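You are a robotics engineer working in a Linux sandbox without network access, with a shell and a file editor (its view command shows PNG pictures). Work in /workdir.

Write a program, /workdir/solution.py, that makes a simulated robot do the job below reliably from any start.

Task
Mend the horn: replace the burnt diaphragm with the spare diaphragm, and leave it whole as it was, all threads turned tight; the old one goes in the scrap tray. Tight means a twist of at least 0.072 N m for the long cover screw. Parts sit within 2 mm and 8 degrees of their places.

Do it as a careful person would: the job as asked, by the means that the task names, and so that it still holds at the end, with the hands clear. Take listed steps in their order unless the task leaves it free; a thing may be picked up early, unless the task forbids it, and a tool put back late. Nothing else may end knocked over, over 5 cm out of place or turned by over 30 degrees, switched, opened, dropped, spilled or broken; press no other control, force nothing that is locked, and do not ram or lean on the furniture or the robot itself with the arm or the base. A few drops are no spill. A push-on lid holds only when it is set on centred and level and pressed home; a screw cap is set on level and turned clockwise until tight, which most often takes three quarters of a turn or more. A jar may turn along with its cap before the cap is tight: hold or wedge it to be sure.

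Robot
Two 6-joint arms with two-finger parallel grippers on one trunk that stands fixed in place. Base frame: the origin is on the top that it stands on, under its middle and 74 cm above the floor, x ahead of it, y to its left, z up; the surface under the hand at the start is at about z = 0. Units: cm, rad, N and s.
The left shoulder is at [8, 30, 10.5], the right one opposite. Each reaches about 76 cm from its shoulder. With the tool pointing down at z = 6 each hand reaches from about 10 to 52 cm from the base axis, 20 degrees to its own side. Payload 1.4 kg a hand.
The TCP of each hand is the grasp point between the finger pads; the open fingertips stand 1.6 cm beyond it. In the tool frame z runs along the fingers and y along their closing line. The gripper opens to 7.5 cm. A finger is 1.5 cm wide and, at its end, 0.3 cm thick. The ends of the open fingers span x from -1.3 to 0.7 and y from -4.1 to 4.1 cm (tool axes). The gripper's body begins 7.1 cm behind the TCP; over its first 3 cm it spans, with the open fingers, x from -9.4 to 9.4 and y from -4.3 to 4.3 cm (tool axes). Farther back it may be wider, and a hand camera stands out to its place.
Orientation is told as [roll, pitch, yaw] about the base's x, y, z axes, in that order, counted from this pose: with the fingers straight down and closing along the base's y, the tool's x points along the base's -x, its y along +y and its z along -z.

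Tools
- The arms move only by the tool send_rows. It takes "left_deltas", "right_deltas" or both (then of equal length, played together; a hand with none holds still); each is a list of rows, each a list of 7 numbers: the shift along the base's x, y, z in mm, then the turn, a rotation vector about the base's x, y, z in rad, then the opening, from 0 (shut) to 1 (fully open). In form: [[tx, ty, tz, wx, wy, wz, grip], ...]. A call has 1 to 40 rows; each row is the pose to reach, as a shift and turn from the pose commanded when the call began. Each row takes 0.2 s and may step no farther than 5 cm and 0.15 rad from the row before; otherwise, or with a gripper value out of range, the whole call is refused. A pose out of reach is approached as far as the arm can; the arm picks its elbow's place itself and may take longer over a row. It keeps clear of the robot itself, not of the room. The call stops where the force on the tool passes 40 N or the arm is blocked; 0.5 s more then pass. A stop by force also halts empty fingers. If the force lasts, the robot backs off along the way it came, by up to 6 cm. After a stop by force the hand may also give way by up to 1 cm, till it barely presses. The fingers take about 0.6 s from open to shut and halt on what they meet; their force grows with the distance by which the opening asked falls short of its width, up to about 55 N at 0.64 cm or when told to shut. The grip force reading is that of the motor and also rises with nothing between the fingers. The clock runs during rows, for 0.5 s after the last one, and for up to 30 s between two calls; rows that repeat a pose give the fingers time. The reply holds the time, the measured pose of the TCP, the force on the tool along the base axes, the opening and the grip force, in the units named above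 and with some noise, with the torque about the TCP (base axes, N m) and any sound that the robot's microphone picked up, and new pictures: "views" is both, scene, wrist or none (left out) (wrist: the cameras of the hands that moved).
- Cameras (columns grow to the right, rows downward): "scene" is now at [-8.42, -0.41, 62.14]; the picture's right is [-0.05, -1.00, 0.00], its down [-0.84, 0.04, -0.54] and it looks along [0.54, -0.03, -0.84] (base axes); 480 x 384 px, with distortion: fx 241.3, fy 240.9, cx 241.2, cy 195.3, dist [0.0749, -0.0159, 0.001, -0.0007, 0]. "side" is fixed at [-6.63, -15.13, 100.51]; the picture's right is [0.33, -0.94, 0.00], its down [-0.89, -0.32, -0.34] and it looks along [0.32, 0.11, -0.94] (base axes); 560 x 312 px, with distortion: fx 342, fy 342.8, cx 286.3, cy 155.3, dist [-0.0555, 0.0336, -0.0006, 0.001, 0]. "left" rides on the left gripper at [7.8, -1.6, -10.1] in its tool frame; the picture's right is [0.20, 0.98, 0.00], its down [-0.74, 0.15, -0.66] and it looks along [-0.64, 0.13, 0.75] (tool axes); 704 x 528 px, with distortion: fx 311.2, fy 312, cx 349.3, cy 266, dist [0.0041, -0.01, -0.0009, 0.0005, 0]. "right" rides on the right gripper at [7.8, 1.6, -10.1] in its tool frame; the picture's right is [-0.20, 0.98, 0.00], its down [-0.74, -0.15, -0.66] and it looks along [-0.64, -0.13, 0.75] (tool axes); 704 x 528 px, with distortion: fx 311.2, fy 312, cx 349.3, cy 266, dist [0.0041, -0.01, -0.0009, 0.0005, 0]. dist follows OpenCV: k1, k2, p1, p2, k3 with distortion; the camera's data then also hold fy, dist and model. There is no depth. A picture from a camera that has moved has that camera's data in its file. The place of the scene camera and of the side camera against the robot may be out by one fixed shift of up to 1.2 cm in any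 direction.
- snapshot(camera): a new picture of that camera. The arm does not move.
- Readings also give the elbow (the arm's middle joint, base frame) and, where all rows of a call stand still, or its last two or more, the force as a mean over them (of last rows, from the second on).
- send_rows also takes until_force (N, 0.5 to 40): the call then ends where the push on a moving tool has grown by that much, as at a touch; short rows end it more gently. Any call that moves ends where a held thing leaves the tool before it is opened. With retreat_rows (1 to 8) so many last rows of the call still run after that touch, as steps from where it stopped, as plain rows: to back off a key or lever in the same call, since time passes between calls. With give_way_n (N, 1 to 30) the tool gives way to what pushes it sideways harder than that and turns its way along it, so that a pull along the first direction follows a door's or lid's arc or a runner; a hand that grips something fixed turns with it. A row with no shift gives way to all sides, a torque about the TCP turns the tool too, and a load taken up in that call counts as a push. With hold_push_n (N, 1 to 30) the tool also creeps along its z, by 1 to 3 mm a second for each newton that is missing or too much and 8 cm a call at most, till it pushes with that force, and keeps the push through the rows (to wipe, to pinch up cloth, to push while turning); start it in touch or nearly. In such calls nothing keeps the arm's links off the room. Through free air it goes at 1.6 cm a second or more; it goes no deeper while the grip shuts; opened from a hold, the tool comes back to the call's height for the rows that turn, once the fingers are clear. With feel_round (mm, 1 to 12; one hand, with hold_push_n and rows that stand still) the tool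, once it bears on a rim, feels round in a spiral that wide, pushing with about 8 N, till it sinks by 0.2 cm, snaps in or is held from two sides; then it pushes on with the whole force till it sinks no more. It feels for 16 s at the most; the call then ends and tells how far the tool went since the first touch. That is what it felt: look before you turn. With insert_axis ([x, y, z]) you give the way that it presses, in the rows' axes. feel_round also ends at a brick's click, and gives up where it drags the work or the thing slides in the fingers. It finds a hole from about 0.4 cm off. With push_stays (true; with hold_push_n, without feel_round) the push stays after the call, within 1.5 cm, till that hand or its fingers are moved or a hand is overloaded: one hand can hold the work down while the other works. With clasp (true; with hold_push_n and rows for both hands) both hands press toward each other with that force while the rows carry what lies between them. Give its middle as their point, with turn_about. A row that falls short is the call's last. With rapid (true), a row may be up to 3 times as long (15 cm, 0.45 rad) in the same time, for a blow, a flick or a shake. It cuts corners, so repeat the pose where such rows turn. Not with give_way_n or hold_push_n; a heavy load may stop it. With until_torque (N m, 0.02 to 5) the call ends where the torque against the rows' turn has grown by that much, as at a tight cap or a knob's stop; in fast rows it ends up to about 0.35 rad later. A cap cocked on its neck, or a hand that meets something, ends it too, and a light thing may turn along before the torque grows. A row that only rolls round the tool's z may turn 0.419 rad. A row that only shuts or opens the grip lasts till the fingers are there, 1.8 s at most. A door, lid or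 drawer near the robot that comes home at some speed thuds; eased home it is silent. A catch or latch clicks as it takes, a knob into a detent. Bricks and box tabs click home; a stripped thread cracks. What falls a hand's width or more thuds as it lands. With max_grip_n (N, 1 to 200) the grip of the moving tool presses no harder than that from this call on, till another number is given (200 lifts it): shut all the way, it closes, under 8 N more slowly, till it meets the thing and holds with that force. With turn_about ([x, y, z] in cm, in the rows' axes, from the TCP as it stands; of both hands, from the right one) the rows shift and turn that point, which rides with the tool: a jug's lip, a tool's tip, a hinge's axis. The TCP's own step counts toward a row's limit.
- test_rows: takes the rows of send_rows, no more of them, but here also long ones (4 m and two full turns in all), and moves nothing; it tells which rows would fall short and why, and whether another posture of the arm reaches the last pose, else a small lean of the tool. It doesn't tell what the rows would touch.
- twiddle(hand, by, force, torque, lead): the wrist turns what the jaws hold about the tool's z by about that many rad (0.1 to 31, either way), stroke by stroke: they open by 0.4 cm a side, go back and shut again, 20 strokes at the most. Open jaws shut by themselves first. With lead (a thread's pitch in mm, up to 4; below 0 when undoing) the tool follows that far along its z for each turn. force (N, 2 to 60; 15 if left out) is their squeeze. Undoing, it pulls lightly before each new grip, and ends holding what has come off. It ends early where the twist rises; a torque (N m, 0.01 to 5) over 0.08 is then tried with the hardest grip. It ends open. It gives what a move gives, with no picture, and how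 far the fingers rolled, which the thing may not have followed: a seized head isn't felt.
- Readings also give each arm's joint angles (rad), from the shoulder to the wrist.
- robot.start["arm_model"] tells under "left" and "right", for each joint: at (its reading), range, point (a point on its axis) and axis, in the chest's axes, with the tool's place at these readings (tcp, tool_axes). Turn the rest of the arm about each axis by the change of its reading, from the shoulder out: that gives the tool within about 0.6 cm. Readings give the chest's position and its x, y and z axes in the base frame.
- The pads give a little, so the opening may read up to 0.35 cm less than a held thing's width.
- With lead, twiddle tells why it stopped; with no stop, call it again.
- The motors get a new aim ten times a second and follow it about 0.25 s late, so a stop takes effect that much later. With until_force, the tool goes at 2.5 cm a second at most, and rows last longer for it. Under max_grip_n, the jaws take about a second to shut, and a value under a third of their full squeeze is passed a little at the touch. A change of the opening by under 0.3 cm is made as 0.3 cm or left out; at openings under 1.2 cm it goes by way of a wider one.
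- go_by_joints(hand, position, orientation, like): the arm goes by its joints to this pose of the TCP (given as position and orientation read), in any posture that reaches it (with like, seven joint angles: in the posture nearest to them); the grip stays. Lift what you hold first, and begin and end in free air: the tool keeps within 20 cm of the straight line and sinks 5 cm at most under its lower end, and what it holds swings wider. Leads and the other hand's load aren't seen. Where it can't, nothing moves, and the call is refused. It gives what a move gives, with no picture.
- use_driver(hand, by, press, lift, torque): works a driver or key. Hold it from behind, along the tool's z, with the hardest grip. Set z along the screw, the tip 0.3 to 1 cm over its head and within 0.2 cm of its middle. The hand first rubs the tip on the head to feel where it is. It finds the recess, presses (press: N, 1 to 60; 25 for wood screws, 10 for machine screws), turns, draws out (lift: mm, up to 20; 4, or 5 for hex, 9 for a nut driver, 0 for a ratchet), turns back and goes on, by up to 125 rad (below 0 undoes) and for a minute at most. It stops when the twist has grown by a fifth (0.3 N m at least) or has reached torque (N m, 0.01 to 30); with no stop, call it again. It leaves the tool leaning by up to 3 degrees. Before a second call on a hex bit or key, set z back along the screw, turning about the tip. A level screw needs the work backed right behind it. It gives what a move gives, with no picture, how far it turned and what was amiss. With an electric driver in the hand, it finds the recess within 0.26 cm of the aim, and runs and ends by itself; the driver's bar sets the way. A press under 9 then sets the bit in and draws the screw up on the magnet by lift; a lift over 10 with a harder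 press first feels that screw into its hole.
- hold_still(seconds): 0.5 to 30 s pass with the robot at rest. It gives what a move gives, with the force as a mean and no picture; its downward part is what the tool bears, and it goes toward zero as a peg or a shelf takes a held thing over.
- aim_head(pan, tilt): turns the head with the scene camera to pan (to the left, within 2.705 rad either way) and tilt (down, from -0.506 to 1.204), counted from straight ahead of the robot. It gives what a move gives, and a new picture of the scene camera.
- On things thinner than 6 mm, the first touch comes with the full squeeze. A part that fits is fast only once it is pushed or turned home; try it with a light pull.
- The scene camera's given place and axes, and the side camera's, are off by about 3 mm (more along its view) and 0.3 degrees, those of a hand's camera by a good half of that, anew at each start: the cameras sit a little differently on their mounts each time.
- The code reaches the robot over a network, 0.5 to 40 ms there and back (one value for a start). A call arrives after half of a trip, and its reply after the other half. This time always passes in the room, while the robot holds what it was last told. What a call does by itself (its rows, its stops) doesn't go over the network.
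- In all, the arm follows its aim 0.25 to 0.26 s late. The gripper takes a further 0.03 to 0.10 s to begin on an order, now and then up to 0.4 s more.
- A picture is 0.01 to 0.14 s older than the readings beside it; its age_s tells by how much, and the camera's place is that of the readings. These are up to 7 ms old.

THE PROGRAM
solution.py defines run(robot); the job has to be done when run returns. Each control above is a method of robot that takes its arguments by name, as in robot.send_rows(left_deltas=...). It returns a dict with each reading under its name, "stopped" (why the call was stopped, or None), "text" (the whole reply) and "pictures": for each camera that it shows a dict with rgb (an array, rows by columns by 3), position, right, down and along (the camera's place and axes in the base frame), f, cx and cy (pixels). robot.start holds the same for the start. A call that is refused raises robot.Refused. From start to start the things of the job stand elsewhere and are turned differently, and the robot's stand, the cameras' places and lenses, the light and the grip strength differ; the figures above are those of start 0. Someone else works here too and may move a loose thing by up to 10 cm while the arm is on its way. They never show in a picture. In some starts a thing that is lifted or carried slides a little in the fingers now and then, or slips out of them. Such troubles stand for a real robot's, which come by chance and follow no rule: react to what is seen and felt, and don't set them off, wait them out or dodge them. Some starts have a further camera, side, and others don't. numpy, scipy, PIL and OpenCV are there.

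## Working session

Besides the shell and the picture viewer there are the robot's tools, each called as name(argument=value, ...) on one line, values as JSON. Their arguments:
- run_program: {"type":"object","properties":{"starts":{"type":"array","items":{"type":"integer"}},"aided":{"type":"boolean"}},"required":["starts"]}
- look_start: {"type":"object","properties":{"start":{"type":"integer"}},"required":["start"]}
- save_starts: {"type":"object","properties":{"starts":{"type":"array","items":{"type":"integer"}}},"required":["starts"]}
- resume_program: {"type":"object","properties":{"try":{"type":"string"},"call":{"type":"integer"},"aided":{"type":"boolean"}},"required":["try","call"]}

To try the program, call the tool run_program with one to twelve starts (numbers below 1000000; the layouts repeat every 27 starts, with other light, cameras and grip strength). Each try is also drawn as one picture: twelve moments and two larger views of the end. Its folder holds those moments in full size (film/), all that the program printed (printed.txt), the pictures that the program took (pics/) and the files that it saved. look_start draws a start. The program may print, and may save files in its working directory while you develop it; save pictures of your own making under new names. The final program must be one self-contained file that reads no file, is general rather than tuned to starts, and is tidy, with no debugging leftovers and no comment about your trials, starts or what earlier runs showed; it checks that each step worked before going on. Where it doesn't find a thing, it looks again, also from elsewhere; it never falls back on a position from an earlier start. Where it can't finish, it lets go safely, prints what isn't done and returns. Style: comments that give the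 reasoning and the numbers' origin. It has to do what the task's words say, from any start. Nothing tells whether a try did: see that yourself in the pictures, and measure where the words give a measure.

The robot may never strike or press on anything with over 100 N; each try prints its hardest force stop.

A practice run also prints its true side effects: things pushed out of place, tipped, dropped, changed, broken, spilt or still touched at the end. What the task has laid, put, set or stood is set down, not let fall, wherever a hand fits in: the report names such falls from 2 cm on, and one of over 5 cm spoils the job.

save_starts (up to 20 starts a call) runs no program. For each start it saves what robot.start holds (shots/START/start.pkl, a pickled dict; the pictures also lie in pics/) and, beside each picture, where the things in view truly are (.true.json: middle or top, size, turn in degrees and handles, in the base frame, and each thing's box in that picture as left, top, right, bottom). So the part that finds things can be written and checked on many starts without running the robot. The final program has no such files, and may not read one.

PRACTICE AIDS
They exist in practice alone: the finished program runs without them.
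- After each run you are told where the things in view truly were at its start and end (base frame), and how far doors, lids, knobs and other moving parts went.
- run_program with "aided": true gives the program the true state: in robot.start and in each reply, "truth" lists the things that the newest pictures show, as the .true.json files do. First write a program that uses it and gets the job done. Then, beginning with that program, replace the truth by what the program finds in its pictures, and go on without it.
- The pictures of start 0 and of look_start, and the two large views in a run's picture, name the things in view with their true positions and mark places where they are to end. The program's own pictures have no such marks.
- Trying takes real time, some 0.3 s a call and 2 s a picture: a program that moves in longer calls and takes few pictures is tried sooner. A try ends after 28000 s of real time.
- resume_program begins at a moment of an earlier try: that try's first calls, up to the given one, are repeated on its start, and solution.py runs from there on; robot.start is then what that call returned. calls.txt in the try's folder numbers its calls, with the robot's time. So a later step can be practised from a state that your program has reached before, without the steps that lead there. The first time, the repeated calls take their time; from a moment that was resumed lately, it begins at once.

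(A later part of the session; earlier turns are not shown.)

run_program(starts=[322,323,324,325,326,327,328,329,330,331,332,333], aided=true)

```text
start 322: the program ran to its end; ended at 1341 s after 763 calls; force stops 0; side effects: none; picture: runs/091_start322/film.png
truly, at the start (base frame, cm): spare diaphragm middle [24.2, -13.8, 0.8], turned 41.0 degrees; blue driver cover middle [38.2, -10.0, 9.8], turned -90.0 degrees; scrap top [38.8, 18.0, 0.4], turned -90.0 degrees; scrap tray middle [38.8, 18.0, 1.5], turned -90.0 degrees; pink packing pad middle [28.3, -28.0, 0.4], turned -90.0 degrees; cross screwdriver middle [45.1, -44.9, 10.1], turned 24.0 degrees; way bar (green end pushed in: it drives in; red: o middle [37.2, -47.7, 10.8], slid to -0.5 (shut -0.5, open 0.5); tool block middle [41.3, -46.5, 3.5], turned 24.0 degrees; electric cross screwdriver middle [37.4, -48.1, 15.9], turned 24.0 degrees; electric cross screwdriver shaft middle [37.4, -48.2, 5.5], turned to 0.1 degrees (shut 0.0, open 360.0); spirit bottle middle [23.3, -38.0, 4.1], turned -91.0 degrees; speaker horn middle [37.8, -10.0, 4.2], turned -90.0 degrees; leaflet middle [64.0, -19.6, 13.3], turned -92.0 degrees; screw block middle [26.8, 6.0, 1.3], turned -90.0 degrees
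truly, at the end (base frame, cm): spare diaphragm middle [37.7, -10.1, 8.6], turned -93.0 degrees; blue driver cover middle [38.2, -10.2, 9.8], turned -93.0 degrees; long cover screw middle [41.8, -10.3, 9.0], turned 174.0 degrees; long cover screw middle [35.9, -6.4, 9.0], turned -138.0 degrees; long cover screw middle [35.5, -13.5, 9.0], turned -104.0 degrees; burnt diaphragm middle [40.9, 17.9, 1.2], turned -55.0 degrees; scrap top [40.5, 17.8, 0.4], turned -87.0 degrees; spirit bottle middle [23.3, -38.0, 4.1], turned -91.0 degrees; electric cross screwdriver middle [37.4, -48.5, 15.9], turned 23.0 degrees; pink packing pad middle [28.3, -28.0, 0.4], turned -90.0 degrees; way bar (green end pushed in: it drives in; red: o middle [37.6, -48.8, 10.8], slid to 0.5 (shut -0.5, open 0.5); cross screwdriver middle [45.1, -44.9, 10.1], turned 24.0 degrees; electric cross screwdriver shaft middle [37.3, -48.3, 5.5], turned to 8457.1 degrees (shut 0.0, open 360.0); scrap tray middle [40.5, 17.8, 1.5], turned -87.0 degrees; speaker horn middle [37.7, -10.1, 4.2], turned -93.0 degrees; tool block middle [41.3, -46.5, 3.5], turned 24.0 degrees
truly, parts that move: way bar (green end pushed in: it drives in; red: o slides from -5 (shut) to 5 (open) mm: -5 at the start, -5 to 5 on the way, 5 at the end; electric cross screwdriver shaft turns from 0 (shut) to 360 (open) degrees: 0.1 at the start, 0.1 to 14346.2 on the way, 8457.1 at the end
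[cwd] /workdir/runs/091_start322
[plan] 5 [(5, ('scrap tray', (2, 2, 6))), (7, ('ring', (1, -1, 5)))]
[end] 0.4
[drop] ring [41.97 21.21  5.93]
[fell] {'centre': [41.6, 20.4, 0.9], 'yaw': -52.0, 'tilt': 0}
the ring slipped out of the left hand; looking for it
[drop] spare diaphragm [37.06 47.17  5.05]
[fell] {'centre': [38.7, 45.4, 1.6], 'yaw': -5.0, 'tilt': 15}
the spare diaphragm slipped out of the left hand; looking for it
=== DONE call 763 t 1341.2 real 1626
X 5 M 2 pick False 0 seat False 0 sink 7 run_driver 6 hunt 8

start 323: the program ran to its end; ended at 915 s after 573 calls; force stops 34, the hardest at 63 N; side effects: hn leaflet is still touched; picture: runs/091_start323/film.png
truly, at the start (base frame, cm): spare diaphragm middle [19.4, -14.2, 0.8], turned -134.0 degrees; blue driver cover middle [33.2, -5.0, 9.8], turned -90.0 degrees; scrap top [33.8, 23.0, 0.4], turned -90.0 degrees; cross screwdriver middle [41.0, -39.8, 10.1], turned 2.0 degrees; way bar (green end pushed in: it drives in; red: o middle [32.6, -39.5, 10.8], slid to -0.5 (shut -0.5, open 0.5); scrap tray middle [33.8, 23.0, 1.5], turned -90.0 degrees; electric cross screwdriver middle [32.7, -40.0, 15.9], turned 2.0 degrees; tool block middle [36.8, -40.0, 3.5], turned 2.0 degrees; pink packing pad middle [23.3, -23.0, 0.4], turned -90.0 degrees; spirit bottle middle [18.3, -33.0, 4.1], turned -91.0 degrees; speaker horn middle [32.8, -5.0, 4.2], turned -90.0 degrees; screw block middle [21.8, 11.0, 1.3], turned -90.0 degrees; leaflet middle [57.7, -7.3, 13.3], turned -74.0 degrees
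truly, at the end (base frame, cm): spare diaphragm middle [19.9, -8.2, 0.8], turned -131.0 degrees; clamping ring middle [37.0, 7.7, 2.0], turned -76.0 degrees; blue driver cover middle [34.4, 11.2, 2.0], turned -72.0 degrees; burnt diaphragm middle [32.7, -5.0, 8.6], turned -91.0 degrees; scrap top [33.8, 23.0, 0.4], turned -90.0 degrees; electric cross screwdriver middle [32.7, -40.4, 15.9], turned 3.0 degrees; leaflet middle [65.4, -11.1, 13.3], turned -90.0 degrees; way bar (green end pushed in: it drives in; red: o middle [32.6, -39.8, 10.9], slid to -0.5 (shut -0.5, open 0.5); cross screwdriver middle [40.9, -39.8, 10.1], turned 2.0 degrees; spirit bottle middle [18.3, -33.0, 4.1], turned -91.0 degrees; electric cross screwdriver shaft middle [32.6, -40.1, 5.5], turned to 13438.7 degrees (shut 0.0, open 360.0); tool block middle [36.8, -40.0, 3.5], turned 2.0 degrees; pink packing pad middle [23.3, -23.0, 0.4], turned -90.0 degrees; speaker horn middle [32.8, -5.0, 4.2], turned -90.0 degrees; scrap tray middle [33.8, 23.0, 1.5], turned -90.0 degrees; screw block middle [21.8, 11.0, 1.3], turned -90.0 degrees
truly, parts that move: way bar (green end pushed in: it drives in; red: o slides from -5 (shut) to 5 (open) mm: -5 at the start, -5 to -5 on the way, -5 at the end; electric cross screwdriver shaft turns from 0 (shut) to 360 (open) degrees: 0.1 at the start, 0.1 to 13438.7 on the way, 13438.7 at the end
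gs are from after the stop); the commanded pose is now the measured one
   !! STOPPED 409 send_rows stopped in row 8 (left hand): the force on the tool passed its limit at 41 N (the readings are from after the stop); the commanded pose is now the measured one
   !! STOPPED 411 send_rows stopped in row 4 (left hand): the force on the tool passed its limit at 47 N (the readings are from after the stop); the commanded pose is now the measured one
   !! STOPPED 412 send_rows stopped in row 4 (left hand): the force on the tool passed its limit at 45 N (the readings are from after the stop); the commanded pose is now the measured one
   !! STOPPED 413 send_rows stopped in row 4 (left hand): the force on the tool passed its limit at 40 N (the readings are from after the stop); the commanded pose is now the measured one
   !! STOPPED 414 send_rows stopped in row 4 (left hand): the force on the tool passed its limit at 40 N (the readings are from after the stop); the commanded pose is now the measured one
   !! STOPPED 416 send_rows stopped in row 2 (left hand): the force on the tool passed its limit at 40 N (the readings are from after the stop); the commanded pose is now the measured one
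   !! STOPPED 418 send_rows stopped in row 2 (left hand): the force on the tool passed its limit at 40 N (the readings are from after the stop); the commanded pose is now the measured one
   !! STOPPED 420 send_rows stopped in row 2 (left hand): the force on the tool passed its limit at 40 N (the readings are from after the stop); the commanded pose is now the measured one
   !! STOPPED 430 send_rows stopped in row 10 (left hand): the force on the tool passed its limit at 40 N (the readings are from after the stop); the commanded pose is now the measured one
   !! STOPPED 432 send_rows stopped in row 12 (left hand): the force on the tool passed its limit at 40 N (the readings are from after the stop); the commanded pose is now the measured one
   !! STOPPED 466 send_rows stopped in row 10 (left hand): the force on the tool passed its limit at 40 N (the readings are from after the stop); the commanded pose is now the measured one
   !! STOPPED 470 send_rows stopped in row 5 (left hand): the force on the tool passed its limit at 63 N (the readings are from after the stop); the commanded pose is now the measured one
FAILED take out the ring GiveUp('the ring could not be moved')
['main_', '<lambda>', 'handle', 'persist']
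X 26 M 7 pick False 18 seat False 0 sink 3 run_driver 3 hunt 6

start 324: the program ran to its end; ended at 1155 s after 755 calls; force stops 0; side effects: none; picture: runs/091_start324/film.png
truly, at the start (base frame, cm): spare diaphragm middle [18.2, -11.6, 0.8], turned 173.0 degrees; blue driver cover middle [38.2, -10.0, 9.8], turned -90.0 degrees; scrap top [38.8, 18.0, 0.4], turned -90.0 degrees; way bar (green end pushed in: it drives in; red: o middle [43.6, -42.7, 10.8], slid to -0.5 (shut -0.5, open 0.5); electric cross screwdriver middle [43.6, -43.1, 15.9], turned -13.0 degrees; electric cross screwdriver shaft middle [43.5, -43.2, 5.5], turned to 0.1 degrees (shut 0.0, open 360.0); scrap tray middle [38.8, 18.0, 1.5], turned -90.0 degrees; pink packing pad middle [28.3, -28.0, 0.4], turned -90.0 degrees; tool block middle [47.6, -44.2, 3.5], turned -13.0 degrees; cross screwdriver middle [51.6, -45.1, 10.1], turned -13.0 degrees; spirit bottle middle [23.3, -38.0, 4.1], turned -91.0 degrees; speaker horn middle [37.8, -10.0, 4.2], turned -90.0 degrees; leaflet middle [58.5, -14.1, 13.3], turned -89.0 degrees; screw block middle [26.8, 6.0, 1.3], turned -90.0 degrees
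truly, at the end (base frame, cm): spare diaphragm middle [37.8, -10.0, 8.6], turned -92.0 degrees; clamping ring middle [37.8, -9.9, 9.5], turned -89.0 degrees; blue driver cover middle [58.6, 21.8, 2.0], turned -127.0 degrees; long cover screw middle [55.7, 24.0, 1.7], turned 60.0 degrees; burnt diaphragm middle [38.4, 18.7, 1.2], turned -54.0 degrees; scrap top [38.8, 18.0, 0.4], turned -90.0 degrees; scrap tray middle [38.8, 18.0, 1.5], turned -90.0 degrees; spirit bottle middle [23.3, -38.0, 4.1], turned -91.0 degrees; electric cross screwdriver middle [43.6, -43.6, 15.9], turned -13.0 degrees; way bar (green end pushed in: it drives in; red: o middle [43.6, -43.0, 10.9], slid to -0.5 (shut -0.5, open 0.5); pink packing pad middle [28.3, -28.0, 0.4], turned -90.0 degrees; electric cross screwdriver shaft middle [43.5, -43.3, 5.5], turned to 14823.2 degrees (shut 0.0, open 360.0); cross screwdriver middle [51.6, -45.1, 10.1], turned -13.0 degrees; tool block middle [47.6, -44.2, 3.5], turned -13.0 degrees; leaflet middle [58.5, -14.1, 13.3], turned -89.0 degrees; screw block middle [26.8, 6.0, 1.3], turned -90.0 degrees
truly, parts that move: way bar (green end pushed in: it drives in; red: o slides from -5 (shut) to 5 (open) mm: -5 at the start, -5 to -5 on the way, -5 at the end; electric cross screwdriver shaft turns from 0 (shut) to 360 (open) degrees: 0.1 at the start, 0.1 to 14823.2 on the way, 14823.2 at the end
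[cwd] /workdir/runs/091_start324
[plan] 8 [(7, 0.3), (8, 0.3), (9, 0.3)]
[end] -1.4
[drop] spare diaphragm [ 17.13 -12.84   4.88]
[fell] {'centre': [18.7, -11.4, 0.8], 'yaw': -169.0, 'tilt': 0}
the spare diaphragm slipped out of the left hand; looking for it
[drop] ring [25.47 -8.49  4.86]
[fell] {'centre': [26.2, -7.7, 0.5], 'yaw': -100.0, 'tilt': 0}
the ring slipped out of the left hand; looking for it
[drop] cover [45.97 21.47  8.45]
[fell] {'centre': [58.6, 21.8, 2.0], 'yaw': -127.0, 'tilt': 180}
the cover slipped out of the left hand; looking for it
FAILED put on the cover GiveUp('the cover could not be moved')
['main_', 'close_horn', 'handle', 'persist']
X 2 M 1 pick False 16 seat False 0 sink 3 run_driver 3 hunt 0

start 325: the program ran to its end; ended at 834 s after 510 calls; force stops 0; side effects: none; picture: runs/091_start325/film.png
truly, at the start (base frame, cm): spare diaphragm middle [18.3, -1.4, 0.8], turned -55.0 degrees; blue driver cover middle [33.2, -5.0, 9.8], turned -90.0 degrees; scrap top [33.8, 23.0, 0.4], turned -90.0 degrees; way bar (green end pushed in: it drives in; red: o middle [36.8, -36.1, 10.8], slid to -0.5 (shut -0.5, open 0.5); electric cross screwdriver middle [36.6, -36.3, 15.9], turned -66.0 degrees; electric cross screwdriver shaft middle [36.2, -36.4, 5.5], turned to 0.1 degrees (shut 0.0, open 360.0); tool block middle [39.6, -38.9, 3.5], turned -37.0 degrees; scrap tray middle [33.8, 23.0, 1.5], turned -90.0 degrees; pink packing pad middle [23.3, -23.0, 0.4], turned -90.0 degrees; spirit bottle middle [18.3, -33.0, 4.1], turned -91.0 degrees; screw block middle [21.8, 11.0, 1.3], turned -90.0 degrees; speaker horn middle [32.8, -5.0, 4.2], turned -90.0 degrees; leaflet middle [55.0, -6.4, 13.3], turned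 -89.0 degrees
truly, at the end (base frame, cm): spare diaphragm middle [32.8, -5.0, 8.6], turned -91.0 degrees; clamping ring middle [32.8, -5.0, 9.5], turned -91.0 degrees; blue driver cover middle [32.1, 16.1, 3.5], turned -24.0 degrees; long cover screw middle [30.6, 10.7, 0.3], turned 54.0 degrees; burnt diaphragm middle [33.2, 26.0, 1.2], turned -54.0 degrees; scrap top [33.6, 26.6, 0.4], turned -92.0 degrees; electric cross screwdriver middle [36.4, -36.4, 15.9], turned -65.0 degrees; way bar (green end pushed in: it drives in; red: o middle [36.8, -36.1, 10.8], slid to -0.5 (shut -0.5, open 0.5); spirit bottle middle [18.3, -33.0, 4.1], turned -91.0 degrees; electric cross screwdriver shaft middle [36.2, -36.3, 5.5], turned to 14082.4 degrees (shut 0.0, open 360.0); cross screwdriver middle [43.0, -41.5, 10.1], turned -37.0 degrees; tool block middle [39.5, -38.9, 3.5], turned -37.0 degrees; pink packing pad middle [23.3, -23.0, 0.4], turned -90.0 degrees; scrap tray middle [33.6, 26.6, 1.5], turned -92.0 degrees; screw block middle [21.8, 11.0, 1.3], turned -90.0 degrees; speaker horn middle [32.8, -5.0, 4.2], turned -90.0 degrees
truly, parts that move: way bar (green end pushed in: it drives in; red: o slides from -5 (shut) to 5 (open) mm: -5 at the start, -5 to -5 on the way, -5 at the end; electric cross screwdriver shaft turns from 0 (shut) to 360 (open) degrees: 0.1 at the start, 0.1 to 14082.4 on the way, 14082.4 at the end
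[cwd] /workdir/runs/091_start325
[plan] 10 [(7, 0.7), (8, 0.7), (9, 0.7)]
[end] 0.6
[turn] driver [  3.   0.  -0.  -2.  -0. -29.] ERR [ -9.1 -12.7  -0.1] mm tilt [-0.9  0.6]
[drop] spare diaphragm [18.9  -4.04  6.05]
[fell] {'centre': [18.9, -3.3, 0.8], 'yaw': -135.0, 'tilt': 0}
the spare diaphragm slipped out of the left hand; looking for it
[drop] ring [ 17.49 -11.77   6.84]
[fell] {'centre': [18.3, -10.8, 0.5], 'yaw': -113.0, 'tilt': 0}
the ring slipped out of the left hand; looking for it
[drop] cover [34.11 -1.2  17.32]
[fell] {'centre': [32.1, 16.1, 3.5], 'yaw': -24.0, 'tilt': 23}
the cover slipped out of the left hand; looking for it
FAILED put on the cover GiveUp('the cover is nowhere to be seen')
['main_', 'close_horn', 'handle', 'persist', 'inspect', 'hunt']
X 8 M 1 pick False 0 seat False 0 sink 4 run_driver 3 hunt 3

start 326: the program ran to its end; ended at 1090 s after 681 calls; force stops 0; side effects: none; picture: runs/091_start326/film.png
truly, at the start (base frame, cm): spare diaphragm middle [28.2, -25.3, 1.4], turned 131.0 degrees; blue driver cover middle [38.2, -10.0, 9.8], turned -90.0 degrees; scrap top [38.8, 18.0, 0.4], turned -90.0 degrees; pink packing pad middle [32.9, -26.0, 0.4], turned -109.0 degrees; way bar (green end pushed in: it drives in; red: o middle [41.6, -44.1, 10.8], slid to -0.5 (shut -0.5, open 0.5); scrap tray middle [38.8, 18.0, 1.5], turned -90.0 degrees; electric cross screwdriver middle [41.5, -44.6, 15.9], turned -13.0 degrees; electric cross screwdriver shaft middle [41.4, -44.6, 5.5], turned to 0.1 degrees (shut 0.0, open 360.0); tool block middle [45.5, -45.6, 3.5], turned -13.0 degrees; cross screwdriver middle [49.5, -46.6, 10.1], turned -13.0 degrees; spirit bottle middle [23.3, -38.0, 4.1], turned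 -91.0 degrees; speaker horn middle [37.8, -10.0, 4.2], turned -90.0 degrees; leaflet middle [60.9, -10.5, 13.3], turned -90.0 degrees; screw block middle [26.8, 6.0, 1.3], turned -90.0 degrees
truly, at the end (base frame, cm): spare diaphragm middle [37.6, -10.0, 8.6], turned -90.0 degrees; blue driver cover middle [38.1, -10.1, 9.8], turned -90.0 degrees; long cover screw middle [41.7, -10.1, 9.0], turned -27.0 degrees; long cover screw middle [35.6, -6.5, 9.0], turned -114.0 degrees; long cover screw middle [35.6, -13.6, 9.0], turned -76.0 degrees; burnt diaphragm middle [38.8, 18.0, 1.2], turned -49.0 degrees; scrap top [38.8, 18.0, 0.4], turned -90.0 degrees; electric cross screwdriver middle [41.2, -44.9, 15.9], turned -13.0 degrees; spirit bottle middle [23.3, -38.0, 4.1], turned -91.0 degrees; way bar (green end pushed in: it drives in; red: o middle [41.1, -45.3, 10.8], slid to 0.5 (shut -0.5, open 0.5); pink packing pad middle [32.9, -26.0, 0.4], turned -110.0 degrees; electric cross screwdriver shaft middle [41.3, -44.7, 5.5], turned to 8302.1 degrees (shut 0.0, open 360.0); scrap tray middle [38.8, 18.0, 1.5], turned -90.0 degrees; cross screwdriver middle [49.5, -46.6, 10.1], turned -13.0 degrees; speaker horn middle [37.6, -10.1, 4.2], turned -91.0 degrees; tool block middle [45.5, -45.6, 3.5], turned -13.0 degrees
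truly, parts that move: way bar (green end pushed in: it drives in; red: o slides from -5 (shut) to 5 (open) mm: -5 at the start, -5 to 5 on the way, 5 at the end; electric cross screwdriver shaft turns from 0 (shut) to 360 (open) degrees: 0.1 at the start, 0.1 to 14175.6 on the way, 8302.1 at the end
[cwd] /workdir/runs/091_start326
[plan] 0 [(5, ('scrap tray', (9.6, 2, 6))), (6, ('spare diaphragm', (0, 0, 5)))]
[end] -0.1
[drop] ring [37.6  -9.81 12.04]
[fell] {'centre': [37.8, -10.1, 9.5], 'yaw': -91.0, 'tilt': 0}
the ring slipped out of the left hand; looking for it
[drop] burnt diaphragm [ 22.75 -12.8    5.04]
[fell] {'centre': [22.0, -9.5, 1.6], 'yaw': -119.0, 'tilt': 18}
the burnt diaphragm slipped out of the left hand; looking for it
=== DONE call 681 t 1090.1 real 1477
X 2 M 2 pick False 1 seat False 2 sink 6 run_driver 6 hunt 1

start 327: the program ran to its end; ended at 935 s after 496 calls; force stops 0; side effects: none; picture: runs/091_start327/film.png
truly, at the start (base frame, cm): spare diaphragm middle [44.2, -12.4, 0.8], turned 105.0 degrees; blue driver cover middle [33.2, -15.0, 9.8], turned -90.0 degrees; scrap top [33.8, 13.0, 0.4], turned -90.0 degrees; cross screwdriver middle [43.8, -44.3, 10.1], turned 4.0 degrees; way bar (green end pushed in: it drives in; red: o middle [35.4, -44.3, 10.8], slid to -0.5 (shut -0.5, open 0.5); electric cross screwdriver middle [35.5, -44.8, 15.9], turned 4.0 degrees; electric cross screwdriver shaft middle [35.4, -44.9, 5.5], turned to 0.1 degrees (shut 0.0, open 360.0); tool block middle [39.7, -44.6, 3.5], turned 4.0 degrees; speaker horn middle [32.8, -15.0, 4.2], turned -90.0 degrees; scrap tray middle [33.8, 13.0, 1.5], turned -90.0 degrees; pink packing pad middle [23.3, -33.0, 0.4], turned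 -90.0 degrees; leaflet middle [61.4, -22.2, 13.3], turned -88.0 degrees; spirit bottle middle [18.3, -43.0, 4.1], turned -91.0 degrees; screw block middle [21.8, 1.0, 1.3], turned -90.0 degrees
truly, at the end (base frame, cm): spare diaphragm middle [17.5, -10.0, 0.8], turned -105.0 degrees; clamping ring middle [32.8, -15.2, 9.5], turned -90.0 degrees; blue driver cover middle [34.4, 0.2, 2.0], turned 40.0 degrees; long cover screw middle [31.7, 2.3, 0.3], turned -11.0 degrees; long cover screw middle [35.6, 4.3, 1.7], turned -81.0 degrees; burnt diaphragm middle [32.8, -15.1, 8.6], turned -90.0 degrees; scrap top [33.9, 14.3, 0.4], turned -86.0 degrees; screw block middle [21.8, 1.0, 1.3], turned -90.0 degrees; scrap tray middle [33.9, 14.3, 1.5], turned -86.0 degrees; speaker horn middle [32.8, -15.0, 4.2], turned -90.0 degrees; leaflet middle [61.4, -22.2, 13.3], turned -88.0 degrees; pink packing pad middle [23.3, -33.0, 0.4], turned -90.0 degrees
truly, parts that move: way bar (green end pushed in: it drives in; red: o slides from -5 (shut) to 5 (open) mm: -5 at the start, -5 to -5 on the way, -5 at the end; electric cross screwdriver shaft turns from 0 (shut) to 360 (open) degrees: 0.1 at the start, 0.1 to 13876.8 on the way, 13876.8 at the end
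[cwd] /workdir/runs/091_start327
[plan] 7 [(4, 0.5), (5, 0.5), (6, 0.5)]
[end] 0.2
[drop] cover [35.37 -8.67 11.16]
[fell] {'centre': [34.4, 0.2, 2.0], 'yaw': 40.0, 'tilt': 180}
the cover slipped out of the left hand; looking for it
FAILED take off the cover GiveUp('the cover could not be moved')
['main_', 'open_horn', 'handle', 'persist']
X 15 M 1 pick False 9 seat False 0 sink 3 run_driver 3 hunt 2

start 328: the program ran to its end; ended at 843 s after 511 calls; force stops 0; side effects: none; picture: runs/091_start328/film.png
truly, at the start (base frame, cm): spare diaphragm middle [14.6, -21.0, 0.8], turned 101.0 degrees; blue driver cover middle [28.2, -15.0, 9.8], turned -90.0 degrees; long cover screw middle [31.9, -15.0, 9.0], turned -90.0 degrees; scrap top [28.8, 13.0, 0.4], turned -90.0 degrees; leaflet middle [51.2, -16.9, 13.3], turned -97.0 degrees; speaker horn middle [27.8, -15.0, 4.2], turned -90.0 degrees; scrap tray middle [28.8, 13.0, 1.5], turned -90.0 degrees; cross screwdriver middle [42.1, -45.2, 10.1], turned -4.0 degrees; tool block middle [38.0, -44.9, 3.5], turned -4.0 degrees; pink packing pad middle [18.3, -33.0, 0.4], turned -90.0 degrees; spirit bottle middle [13.3, -43.0, 4.1], turned -91.0 degrees; screw block middle [16.8, 1.0, 1.3], turned -90.0 degrees
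truly, at the end (base frame, cm): spare diaphragm middle [13.7, -8.2, 0.8], turned 175.0 degrees; clamping ring middle [28.5, 5.5, 2.3], turned 93.0 degrees; blue driver cover middle [31.1, -0.2, 2.0], turned -76.0 degrees; long cover screw middle [34.7, 0.6, 1.7], turned 13.0 degrees; long cover screw middle [27.9, 2.6, 1.7], turned 94.0 degrees; long cover screw middle [29.6, -4.3, 1.7], turned -147.0 degrees; burnt diaphragm middle [27.8, -15.0, 8.6], turned -90.0 degrees; scrap top [28.8, 13.2, 0.4], turned -90.0 degrees; speaker horn middle [27.8, -15.0, 4.2], turned -90.0 degrees; pink packing pad middle [18.3, -33.0, 0.4], turned -90.0 degrees; screw block middle [16.8, 0.9, 1.3], turned -90.0 degrees; leaflet middle [51.2, -16.9, 13.3], turned -97.0 degrees; way bar (green end pushed in: it drives in; red: o middle [33.7, -44.3, 10.9], slid to -0.5 (shut -0.5, open 0.5); electric cross screwdriver middle [33.7, -44.9, 15.9], turned -3.0 degrees; spirit bottle middle [13.3, -43.0, 4.1], turned -91.0 degrees; tool block middle [38.0, -44.9, 3.5], turned -3.0 degrees
truly, parts that move: way bar (green end pushed in: it drives in; red: o slides from -5 (shut) to 5 (open) mm: -5 at the start, -5 to -5 on the way, -5 at the end; electric cross screwdriver shaft turns from 0 (shut) to 360 (open) degrees: 0.1 at the start, 0.1 to 18005.1 on the way, 18005.1 at the end
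[cwd] /workdir/runs/091_start328
[plan] 3 [(5, ('scrap tray', (-2, -9.6, 6))), (6, ('spare diaphragm', (1, 1, 5)))]
[end] -0.7
[drop] ring [28.52  3.45  6.04]
[fell] {'centre': [28.5, 5.5, 2.3], 'yaw': 93.0, 'tilt': 131}
the ring slipped out of the left hand; looking for it
FAILED take out the ring GiveUp('there is no room to move the ring')
['main_', '<lambda>', 'handle', 'persist', 'park_part', 'waiting_place']
X 17 M 3 pick False 5 seat False 0 sink 4 run_driver 3 hunt 8

start 329: the program ran to its end; ended at 827 s after 397 calls; force stops 0; side effects: none; picture: runs/091_start329/film.png
truly, at the start (base frame, cm): spare diaphragm middle [40.4, -26.7, 0.8], turned 146.0 degrees; blue driver cover middle [38.2, -10.0, 9.8], turned -90.0 degrees; scrap top [38.8, 18.0, 0.4], turned -90.0 degrees; cross screwdriver middle [41.0, -39.4, 10.1], turned 13.0 degrees; way bar (green end pushed in: it drives in; red: o middle [32.8, -40.7, 10.8], slid to -0.5 (shut -0.5, open 0.5); tool block middle [37.0, -40.3, 3.5], turned 13.0 degrees; electric cross screwdriver middle [32.9, -41.1, 15.9], turned 13.0 degrees; electric cross screwdriver shaft middle [32.9, -41.2, 5.5], turned to 0.1 degrees (shut 0.0, open 360.0); scrap tray middle [38.8, 18.0, 1.5], turned -90.0 degrees; pink packing pad middle [28.3, -28.0, 0.4], turned -90.0 degrees; spirit bottle middle [23.3, -38.0, 4.1], turned -91.0 degrees; speaker horn middle [37.8, -10.0, 4.2], turned -90.0 degrees; leaflet middle [63.5, -15.4, 13.3], turned -95.0 degrees; screw block middle [26.8, 6.0, 1.3], turned -90.0 degrees
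truly, at the end (base frame, cm): spare diaphragm middle [21.3, -14.5, 0.8], turned -113.0 degrees; clamping ring middle [37.8, -10.0, 9.5], turned -90.0 degrees; blue driver cover middle [24.1, -13.1, 2.7], turned -103.0 degrees; long cover screw middle [27.6, -14.0, 1.7], turned -59.0 degrees; long cover screw middle [22.4, -9.1, 1.7], turned 27.0 degrees; long cover screw middle [20.9, -16.0, 2.8], turned -23.0 degrees; burnt diaphragm middle [37.8, -10.0, 8.6], turned -90.0 degrees; scrap top [38.8, 18.0, 0.4], turned -90.0 degrees; electric cross screwdriver middle [32.7, -41.5, 15.9], turned 13.0 degrees; speaker horn middle [37.8, -10.0, 4.2], turned -90.0 degrees; pink packing pad middle [28.3, -28.0, 0.4], turned -90.0 degrees; way bar (green end pushed in: it drives in; red: o middle [32.7, -40.9, 10.9], slid to -0.5 (shut -0.5, open 0.5); screw block middle [26.8, 6.0, 1.3], turned -90.0 degrees; cross screwdriver middle [41.0, -39.4, 10.1], turned 13.0 degrees; spirit bottle middle [23.3, -38.0, 4.1], turned -91.0 degrees; electric cross screwdriver shaft middle [32.8, -41.3, 5.5], turned to 13686.1 degrees (shut 0.0, open 360.0)
truly, parts that move: way bar (green end pushed in: it drives in; red: o slides from -5 (shut) to 5 (open) mm: -5 at the start, -5 to -5 on the way, -5 at the end; electric cross screwdriver shaft turns from 0 (shut) to 360 (open) degrees: 0.1 at the start, 0.1 to 13686.1 on the way, 13686.1 at the end
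[cwd] /workdir/runs/091_start329
[plan] 6 [(4, ('spare diaphragm', (3, 2, 6))), (6, ('spare diaphragm', (3.5, 0, 5)))]
[end] 0.0
[drop] cover [ 25.97 -12.25   5.46]
[fell] {'centre': [24.1, -13.1, 2.7], 'yaw': -103.0, 'tilt': 11}
the cover slipped out of the left hand; looking for it
FAILED take off the cover GiveUp('the cover could not be moved')
['main_', 'open_horn', 'handle', 'persist']
X 25 M 0 pick False 9 seat False 0 sink 3 run_driver 3 hunt 5

start 330: the program ran to its end; ended at 1213 s after 679 calls; force stops 0; side effects: none; picture: runs/091_start330/film.png
truly, at the start (base frame, cm): spare diaphragm middle [25.5, -8.3, 0.8], turned 79.0 degrees; blue driver cover middle [38.2, -10.0, 9.8], turned -90.0 degrees; long cover screw middle [41.9, -10.0, 9.0], turned -90.0 degrees; long cover screw middle [35.8, -13.6, 9.0], turned -90.0 degrees; scrap top [38.8, 18.0, 0.4], turned -90.0 degrees; speaker horn middle [37.8, -10.0, 4.2], turned -90.0 degrees; way bar (green end pushed in: it drives in; red: o middle [42.6, -36.1, 10.8], slid to -0.5 (shut -0.5, open 0.5); scrap tray middle [38.8, 18.0, 1.5], turned -90.0 degrees; electric cross screwdriver middle [42.8, -36.5, 15.9], turned 26.0 degrees; cross screwdriver middle [50.3, -33.0, 10.1], turned 26.0 degrees; electric cross screwdriver shaft middle [42.8, -36.6, 5.5], turned to 0.1 degrees (shut 0.0, open 360.0); pink packing pad middle [28.3, -28.0, 0.4], turned -90.0 degrees; tool block middle [46.6, -34.8, 3.5], turned 26.0 degrees; spirit bottle middle [23.3, -38.0, 4.1], turned -91.0 degrees; screw block middle [26.8, 6.0, 1.3], turned -90.0 degrees; leaflet middle [66.8, -1.6, 13.3], turned -91.0 degrees
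truly, at the end (base frame, cm): spare diaphragm middle [37.7, -10.0, 8.6], turned -91.0 degrees; blue driver cover middle [38.2, -10.0, 9.8], turned -91.0 degrees; long cover screw middle [41.8, -10.0, 9.0], turned 29.0 degrees; long cover screw middle [35.7, -6.4, 9.0], turned 82.0 degrees; long cover screw middle [35.7, -13.5, 9.0], turned -47.0 degrees; burnt diaphragm middle [38.5, 18.0, 1.2], turned -59.0 degrees; scrap top [38.8, 18.0, 0.4], turned -90.0 degrees; electric cross screwdriver middle [42.7, -36.9, 15.9], turned 27.0 degrees; spirit bottle middle [23.3, -38.0, 4.1], turned -91.0 degrees; way bar (green end pushed in: it drives in; red: o middle [43.0, -37.3, 10.8], slid to 0.5 (shut -0.5, open 0.5); pink packing pad middle [28.3, -28.0, 0.4], turned -90.0 degrees; electric cross screwdriver shaft middle [42.8, -36.7, 5.5], turned to 8588.9 degrees (shut 0.0, open 360.0); cross screwdriver middle [50.4, -32.9, 10.1], turned 26.0 degrees; scrap tray middle [38.8, 18.0, 1.5], turned -90.0 degrees; tool block middle [46.6, -34.8, 3.5], turned 26.0 degrees; speaker horn middle [37.7, -10.0, 4.2], turned -90.0 degrees
truly, parts that move: way bar (green end pushed in: it drives in; red: o slides from -5 (shut) to 5 (open) mm: -5 at the start, -5 to 5 on the way, 5 at the end; electric cross screwdriver shaft turns from 0 (shut) to 360 (open) degrees: 0.1 at the start, 0.1 to 14484.8 on the way, 8588.9 at the end
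[cwd] /workdir/runs/091_start330
[plan] 2 [(5, ('scrap tray', (0, 9.6, 6))), (6, ('ring', (0.5, 0, 5)))]
[end] -0.3
[drop] ring [39.54 28.02  5.98]
[fell] {'centre': [38.7, 27.5, 0.5], 'yaw': -41.0, 'tilt': 0}
the ring slipped out of the left hand; looking for it
[drop] burnt diaphragm [40.07 33.85  4.87]
[fell] {'centre': [38.7, 33.4, 1.7], 'yaw': -32.0, 'tilt': 0}
the burnt diaphragm slipped out of the left hand; looking for it
=== DONE call 679 t 1213.4 real 1560
X 6 M 0 pick False 0 seat False 0 sink 6 run_driver 6 hunt 6

start 331: the program ran to its end; ended at 1066 s after 623 calls; force stops 0; side effects: none; picture: runs/091_start331/film.png
truly, at the start (base frame, cm): spare diaphragm middle [21.9, -14.8, 1.3], turned -164.0 degrees; blue driver cover middle [38.2, -10.0, 9.8], turned -90.0 degrees; scrap top [38.8, 18.0, 0.4], turned -90.0 degrees; electric cross screwdriver middle [44.3, -40.4, 15.9], turned 1.0 degrees; electric cross screwdriver shaft middle [44.2, -40.5, 5.5], turned to 0.1 degrees (shut 0.0, open 360.0); scrap tray middle [38.8, 18.0, 1.5], turned -90.0 degrees; tool block middle [48.5, -40.5, 3.5], turned 1.0 degrees; cross screwdriver middle [52.6, -40.4, 10.1], turned 1.0 degrees; spirit bottle middle [23.3, -38.0, 4.1], turned -91.0 degrees; speaker horn middle [37.8, -10.0, 4.2], turned -90.0 degrees; pink packing pad middle [19.3, -20.4, 0.4], turned -83.0 degrees; leaflet middle [62.8, -12.4, 13.3], turned -99.0 degrees; screw block middle [26.8, 6.0, 1.3], turned -90.0 degrees
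truly, at the end (base frame, cm): spare diaphragm middle [37.7, -10.0, 8.6], turned -90.0 degrees; blue driver cover middle [38.2, -10.0, 9.8], turned -91.0 degrees; long cover screw middle [41.8, -10.1, 9.0], turned 33.0 degrees; long cover screw middle [35.7, -6.5, 9.0], turned 62.0 degrees; long cover screw middle [35.7, -13.6, 9.0], turned 24.0 degrees; burnt diaphragm middle [38.6, 18.3, 1.2], turned -59.0 degrees; scrap top [38.8, 18.0, 0.4], turned -90.0 degrees; spirit bottle middle [23.3, -38.0, 4.1], turned -91.0 degrees; electric cross screwdriver middle [44.5, -40.8, 15.9], turned 2.0 degrees; way bar (green end pushed in: it drives in; red: o middle [44.4, -41.2, 10.8], slid to 0.5 (shut -0.5, open 0.5); pink packing pad middle [19.3, -20.4, 0.4], turned -83.0 degrees; electric cross screwdriver shaft middle [44.2, -40.5, 5.5], turned to 9017.0 degrees (shut 0.0, open 360.0); scrap tray middle [38.8, 18.0, 1.5], turned -90.0 degrees; speaker horn middle [37.7, -10.0, 4.2], turned -90.0 degrees; cross screwdriver middle [52.6, -40.4, 10.1], turned 1.0 degrees; tool block middle [48.4, -40.5, 3.5], turned 1.0 degrees
truly, parts that move: electric cross screwdriver shaft turns from 0 (shut) to 360 (open) degrees: 0.1 at the start, 0.1 to 14902.6 on the way, 9017 at the end; way bar (green end pushed in: it drives in; red: o slides from -5 (shut) to 5 (open) mm: -5 at the start, -5 to 5 on the way, 5 at the end
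[cwd] /workdir/runs/091_start331
[plan] 1 [(5, ('spare diaphragm', (0, 0, 5))), (7, ('ring', (0, 0, 5)))]
[end] 0.2
[drop] ring [ 21.53 -14.2    5.56]
[fell] {'centre': [22.6, -11.3, 1.4], 'yaw': -99.0, 'tilt': 20}
the ring slipped out of the left hand; looking for it
[drop] spare diaphragm [36.06 46.46  5.17]
[fell] {'centre': [36.0, 46.3, 1.7], 'yaw': -3.0, 'tilt': 0}
the spare diaphragm slipped out of the left hand; looking for it
=== DONE call 623 t 1065.6 real 1373
X 4 M 1 pick False 0 seat False 0 sink 6 run_driver 6 hunt 2

start 332: the program ran to its end; ended at 456 s after 300 calls; force stops 0; side effects: none; picture: runs/091_start332/film.png
truly, at the start (base frame, cm): spare diaphragm middle [13.0, -17.1, 0.8], turned 150.0 degrees; blue driver cover middle [33.2, -10.0, 9.8], turned -90.0 degrees; long cover screw middle [36.9, -10.0, 9.0], turned -90.0 degrees; scrap top [33.8, 18.0, 0.4], turned -90.0 degrees; way bar (green end pushed in: it drives in; red: o middle [38.1, -37.8, 10.8], slid to -0.5 (shut -0.5, open 0.5); speaker horn middle [32.8, -10.0, 4.2], turned -90.0 degrees; scrap tray middle [33.8, 18.0, 1.5], turned -90.0 degrees; electric cross screwdriver middle [38.1, -38.2, 15.9], turned -3.0 degrees; electric cross screwdriver shaft middle [38.0, -38.3, 5.5], turned to 0.1 degrees (shut 0.0, open 360.0); cross screwdriver middle [46.3, -38.9, 10.1], turned -3.0 degrees; tool block middle [42.2, -38.6, 3.5], turned -3.0 degrees; pink packing pad middle [23.3, -28.0, 0.4], turned -90.0 degrees; leaflet middle [56.2, -8.6, 13.3], turned -96.0 degrees; spirit bottle middle [18.3, -38.0, 4.1], turned -91.0 degrees; screw block middle [21.8, 6.0, 1.3], turned -90.0 degrees
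truly, at the end (base frame, cm): spare diaphragm middle [18.2, -10.7, 0.8], turned -108.0 degrees; clamping ring middle [20.0, -8.1, 1.3], turned -107.0 degrees; blue driver cover middle [32.0, 34.9, 2.0], turned -25.0 degrees; long cover screw middle [27.8, 34.1, 1.7], turned 52.0 degrees; long cover screw middle [34.2, 31.2, 1.7], turned 147.0 degrees; burnt diaphragm middle [32.8, -10.0, 8.6], turned -90.0 degrees; scrap top [33.8, 18.0, 0.4], turned -90.0 degrees; speaker horn middle [32.8, -10.0, 4.2], turned -90.0 degrees; pink packing pad middle [23.3, -28.0, 0.4], turned -90.0 degrees; screw block middle [21.8, 6.0, 1.3], turned -90.0 degrees; leaflet middle [56.2, -8.6, 13.3], turned -96.0 degrees; way bar (green end pushed in: it drives in; red: o middle [38.0, -38.0, 10.9], slid to -0.5 (shut -0.5, open 0.5); electric cross screwdriver middle [38.0, -38.6, 15.9], turned -2.0 degrees; electric cross screwdriver shaft middle [38.0, -38.4, 5.5], turned to 14413.5 degrees (shut 0.0, open 360.0); spirit bottle middle [18.3, -38.0, 4.1], turned -91.0 degrees; cross screwdriver middle [46.3, -38.9, 10.1], turned -3.0 degrees
truly, parts that move: way bar (green end pushed in: it drives in; red: o slides from -5 (shut) to 5 (open) mm: -5 at the start, -5 to -5 on the way, -5 at the end; electric cross screwdriver shaft turns from 0 (shut) to 360 (open) degrees: 0.1 at the start, 0.1 to 14413.5 on the way, 14413.5 at the end
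[cwd] /workdir/runs/091_start332
[plan] 4 [(4, ('scrap tray', (0, 0, 6))), (5, ('spare diaphragm', (1, 1, 5)))]
[end] -0.6
[drop] cover [34.25 18.4   5.98]
[fell] {'centre': [34.1, 18.1, 2.4], 'yaw': -49.0, 'tilt': 0}
the cover slipped out of the left hand; looking for it
[drop] ring [18.69 -9.68  4.87]
[fell] {'centre': [20.0, -8.1, 1.3], 'yaw': -107.0, 'tilt': 18}
the ring slipped out of the left hand; looking for it
FAILED take out the ring GiveUp('there is no room to move the ring')
['main_', '<lambda>', 'handle', 'persist', 'park_part', 'waiting_place']
X 1 M 0 pick False 0 seat False 0 sink 3 run_driver 3 hunt 0

start 333: the program ran to its end; ended at 503 s after 300 calls; force stops 0; side effects: none; picture: runs/091_start333/film.png
truly, at the start (base frame, cm): spare diaphragm middle [40.1, -13.5, 0.8], turned -74.0 degrees; blue driver cover middle [28.2, -10.0, 9.8], turned -90.0 degrees; scrap top [28.8, 18.0, 0.4], turned -90.0 degrees; cross screwdriver middle [32.8, -46.6, 10.1], turned -29.0 degrees; scrap tray middle [28.8, 18.0, 1.5], turned -90.0 degrees; electric cross screwdriver middle [25.7, -42.5, 15.9], turned -29.0 degrees; tool block middle [29.2, -44.6, 3.5], turned -29.0 degrees; leaflet middle [57.0, -12.4, 13.3], turned -87.0 degrees; speaker horn middle [27.8, -10.0, 4.2], turned -90.0 degrees; pink packing pad middle [18.3, -28.0, 0.4], turned -90.0 degrees; spirit bottle middle [13.3, -38.0, 4.1], turned -91.0 degrees; screw block middle [16.8, 6.0, 1.3], turned -90.0 degrees
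truly, at the end (base frame, cm): spare diaphragm middle [12.7, -7.9, 0.8], turned -109.0 degrees; clamping ring middle [15.1, -8.7, 1.4], turned -107.0 degrees; blue driver cover middle [30.5, 5.1, 2.0], turned -75.0 degrees; long cover screw middle [34.1, 6.0, 1.7], turned 117.0 degrees; long cover screw middle [27.2, 7.8, 1.7], turned -171.0 degrees; long cover screw middle [29.1, 1.0, 1.7], turned 150.0 degrees; burnt diaphragm middle [27.8, -10.0, 8.6], turned -90.0 degrees; scrap top [28.8, 18.0, 0.4], turned -90.0 degrees; speaker horn middle [27.8, -10.0, 4.2], turned -90.0 degrees; pink packing pad middle [18.3, -28.0, 0.4], turned -90.0 degrees; screw block middle [16.8, 6.0, 1.3], turned -90.0 degrees; way bar (green end pushed in: it drives in; red: o middle [25.8, -42.3, 10.9], slid to -0.5 (shut -0.5, open 0.5); electric cross screwdriver middle [25.6, -42.9, 15.9], turned -28.0 degrees; spirit bottle middle [13.3, -38.0, 4.1], turned -91.0 degrees; scrap tray middle [28.8, 18.0, 1.5], turned -90.0 degrees; leaflet middle [57.0, -12.4, 13.3], turned -87.0 degrees
truly, parts that move: way bar (green end pushed in: it drives in; red: o slides from -5 (shut) to 5 (open) mm: -5 at the start, -5 to -5 on the way, -5 at the end; electric cross screwdriver shaft turns from 0 (shut) to 360 (open) degrees: 0.1 at the start, 0.1 to 12764.5 on the way, 12764.5 at the end
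[cwd] /workdir/runs/091_start333
[plan] 11 [(5, ('spare diaphragm', (3.5, 0, 5))), (7, ('scrap tray', (9.8, 0, 6)))]
[end] -0.5
   !! STOPPED 48 send_rows stopped in row 20 (right hand): the held thing left the tool; the commanded pose is now the measured one
the spare diaphragm slipped out of the right hand; looking for it
[drop] ring [15.72 -8.42  4.67]
[fell] {'centre': [15.1, -8.7, 1.4], 'yaw': -107.0, 'tilt': 21}
the ring slipped out of the left hand; looking for it
FAILED take out the ring GiveUp('there is no room to move the ring')
['main_', '<lambda>', 'handle', 'persist', 'park_part', 'waiting_place']
X 1 M 0 pick False 1 seat False 0 sink 3 run_driver 3 hunt 0
```

```bash
cd /workdir && cat dev/lg.sh; grep -n -E "^\[|STOPPED|search\(|> pick|> hunt|> inspect|waiting_place|> recover|=== STEP" runs/091_start323/log.txt | sed -n '/STEP 4/,$p' | cut -c1-150 | head -70
```

```text
# usage: lg.sh RUN [from-step] [to-step]  brief log
f=/workdir/runs/$1/log.txt; [ -f $f ] || f=/workdir/runs/$1/printed.txt
sed -n "/=== STEP ${2:-0} /,/=== STEP ${3:-99} /p" $f | cut -c1-${W:-170}
162:=== STEP 4 take off the cover call 202 t 269.4 real 333
164: = waiting_place(cover, [5]) (left h-0.91 t0.60,[34.05 10.81  0.  ]) 
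165: > pick(cover, left h-0.91 t0.60) #202 t269
184:[drop] cover [32.39 -5.08 14.84]
186:[fell] {'centre': [33.6, -4.7, 10.2], 'yaw': -89.0, 'tilt': 7}
188:> recover(cover) #226 t302
191: > inspect(cover, left) #229 t307
192:  > hunt(cover) #229 t307
194:   = search(view, cover) True [40.49 -5.49  0.  ] yaw -40 ERR [ 72.3 -10.7 -82. ] mm yaw -41 tilt 7
196:  = search(view, cover) False 
198:  = search(view, cover) True [ 32.78 -17.93   0.  ] yaw 5 ERR [  -3.9 -131.9  -82. ] mm yaw 4 tilt 7
200:  > hunt(cover) #236 t330
202:   = search(view, cover) True [40.45 -5.42  0.  ] yaw -35 ERR [ 72.1  -9.8 -82. ] mm yaw -36 tilt 7
204:  = search(view, cover) False 
207:  = search(view, cover) False 
208:  > hunt(cover) #242 t352
210:   = search(view, cover) False 
212:   = search(view, cover) True [ 44.88 -19.51   0.  ] yaw -0 ERR [ 117.2 -148.1  -82. ] mm yaw -1 tilt 7
214:  = search(view, cover) False 
216:  = search(view, cover) False 
217:  > hunt(cover) #250 t375
219:   = search(view, cover) False 
221:   = search(view, cover) False 
223:   = search(view, cover) True [ 43.5  -19.06   0.  ] yaw 38 ERR [ 102.5 -140.9  -82. ] mm yaw 37 tilt 7
224:  > inspect(horn, left) #257 t397
228: > inspect(horn, left) #260 t404
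233: = waiting_place(cover, [5]) (left h-0.91 t0.60,[34.05 10.81  0.  ]) 
234: > pick(cover, left h-0.91 t0.60) #262 t406
261:=== STEP 5 take out the ring call 297 t 456.1 real 617
263: = waiting_place(ring, [5]) (left h-0.92 t0.60,[30.83 37.69  0.  ]) 
264: > pick(ring, left h-0.92 t0.60) #297 t456
279:[drop] ring [38.41  6.65 11.46]
282:[fell] {'centre': [37.0, 7.7, 2.0], 'yaw': -76.0, 'tilt': 37}
284:> recover(ring) #317 t484
287: > inspect(ring, left) #321 t490
289:  = search(view, ring) True [37.42  8.39  0.  ] yaw 16 ERR [  4.2   6.9 -15.5] mm yaw 2 tilt 37
291:> inspect(ring, left) #323 t495
292: > hunt(ring) #323 t495
294:  = search(view, ring) True [53.2  6.6  0. ] yaw 16 ERR [162.  -11.  -15.5] mm yaw 2 tilt 37
297: = waiting_place(ring, [15]) (left h-0.79 t0.30,[47.78 25.82  0.  ]) 
298: > pick(ring, left h-0.79 t0.30) #327 t511
305:> inspect(ring, left) #332 t520
307: = search(view, ring) True [59.15  3.5   0.  ] yaw 18 ERR [221.5 -42.  -15.5] mm yaw 4 tilt 37
311: = waiting_place(ring, [8]) (left h-0.79 t0.60,[47.78 25.82  0.  ]) 
312: > pick(ring, left h-0.79 t0.60) #336 t527
319:> inspect(ring, left) #341 t536
322: = waiting_place(ring, [7]) (left h-0.79 t0.60,[47.78 25.82  0.  ]) 
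323: > pick(ring, left h-0.79 t0.60) #343 t539
326:   !! STOPPED 347 send_rows stopped in row 6 (left hand): the force on the tool passed its limit at 40 N (the readings are from after the stop); t
331:   !! STOPPED 349 send_rows stopped in row 6 (left hand): the force on the tool passed its limit at 40 N (the readings are from after the stop); t
336:   !! STOPPED 351 send_rows stopped in row 4 (left hand): the force on the tool passed its limit at 52 N (the readings are from after the stop); t
339:   !! STOPPED 352 send_rows stopped in row 5 (left hand): the force on the tool passed its limit at 45 N (the readings are from after the stop); t
342:   !! STOPPED 353 send_rows stopped in row 5 (left hand): the force on the tool passed its limit at 46 N (the readings are from after the stop); t
345:   !! STOPPED 354 send_rows stopped in row 5 (left hand): the force on the tool passed its limit at 40 N (the readings are from after the stop); t
348:   !! STOPPED 355 send_rows stopped in row 5 (left hand): the force on the tool passed its limit at 40 N (the readings are from after the stop); t
351:   !! STOPPED 356 send_rows stopped in row 5 (left hand): the force on the tool passed its limit at 44 N (the readings are from after the stop); t
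354:   !! STOPPED 357 send_rows stopped in row 5 (left hand): the force on the tool passed its limit at 42 N (the readings are from after the stop); t
357:   !! STOPPED 358 send_rows stopped in row 5 (left hand): the force on the tool passed its limit at 40 N (the readings are from after the stop); t
360:   !! STOPPED 359 send_rows stopped in row 5 (left hand): the force on the tool passed its limit at 40 N (the readings are from after the stop); t
363:   !! STOPPED 360 send_rows stopped in row 5 (left hand): the arm was blocked (hand on something outside); the commanded pose is now the measured 
373:> inspect(ring, left) #362 t568
377: = search(view, ring) False 
382: = waiting_place(ring, [6]) (left h-0.79 t0.60,[47.78 25.82  0.  ]) 
383: > pick(ring, left h-0.79 t0.60) #366 t574
395:> inspect(ring, left) #371 t584
400: = waiting_place(ring, [6]) (left h-0.79 t0.60,[47.78 25.82  0.  ]) 
401: > pick(ring, left h-0.79 t0.60) #373 t587
407:   !! STOPPED 377 send_rows stopped in row 6 (left hand): the force on the tool passed its limit at 43 N (the readings are from after the stop); t
412:   !! STOPPED 379 send_rows stopped in row 7 (left hand): the force on the tool passed its limit at 40 N (the readings are from after the stop); t
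417:   !! STOPPED 381 send_rows stopped in row 4 (left hand): the force on the tool passed its limit at 47 N (the readings are from after the stop); t
```

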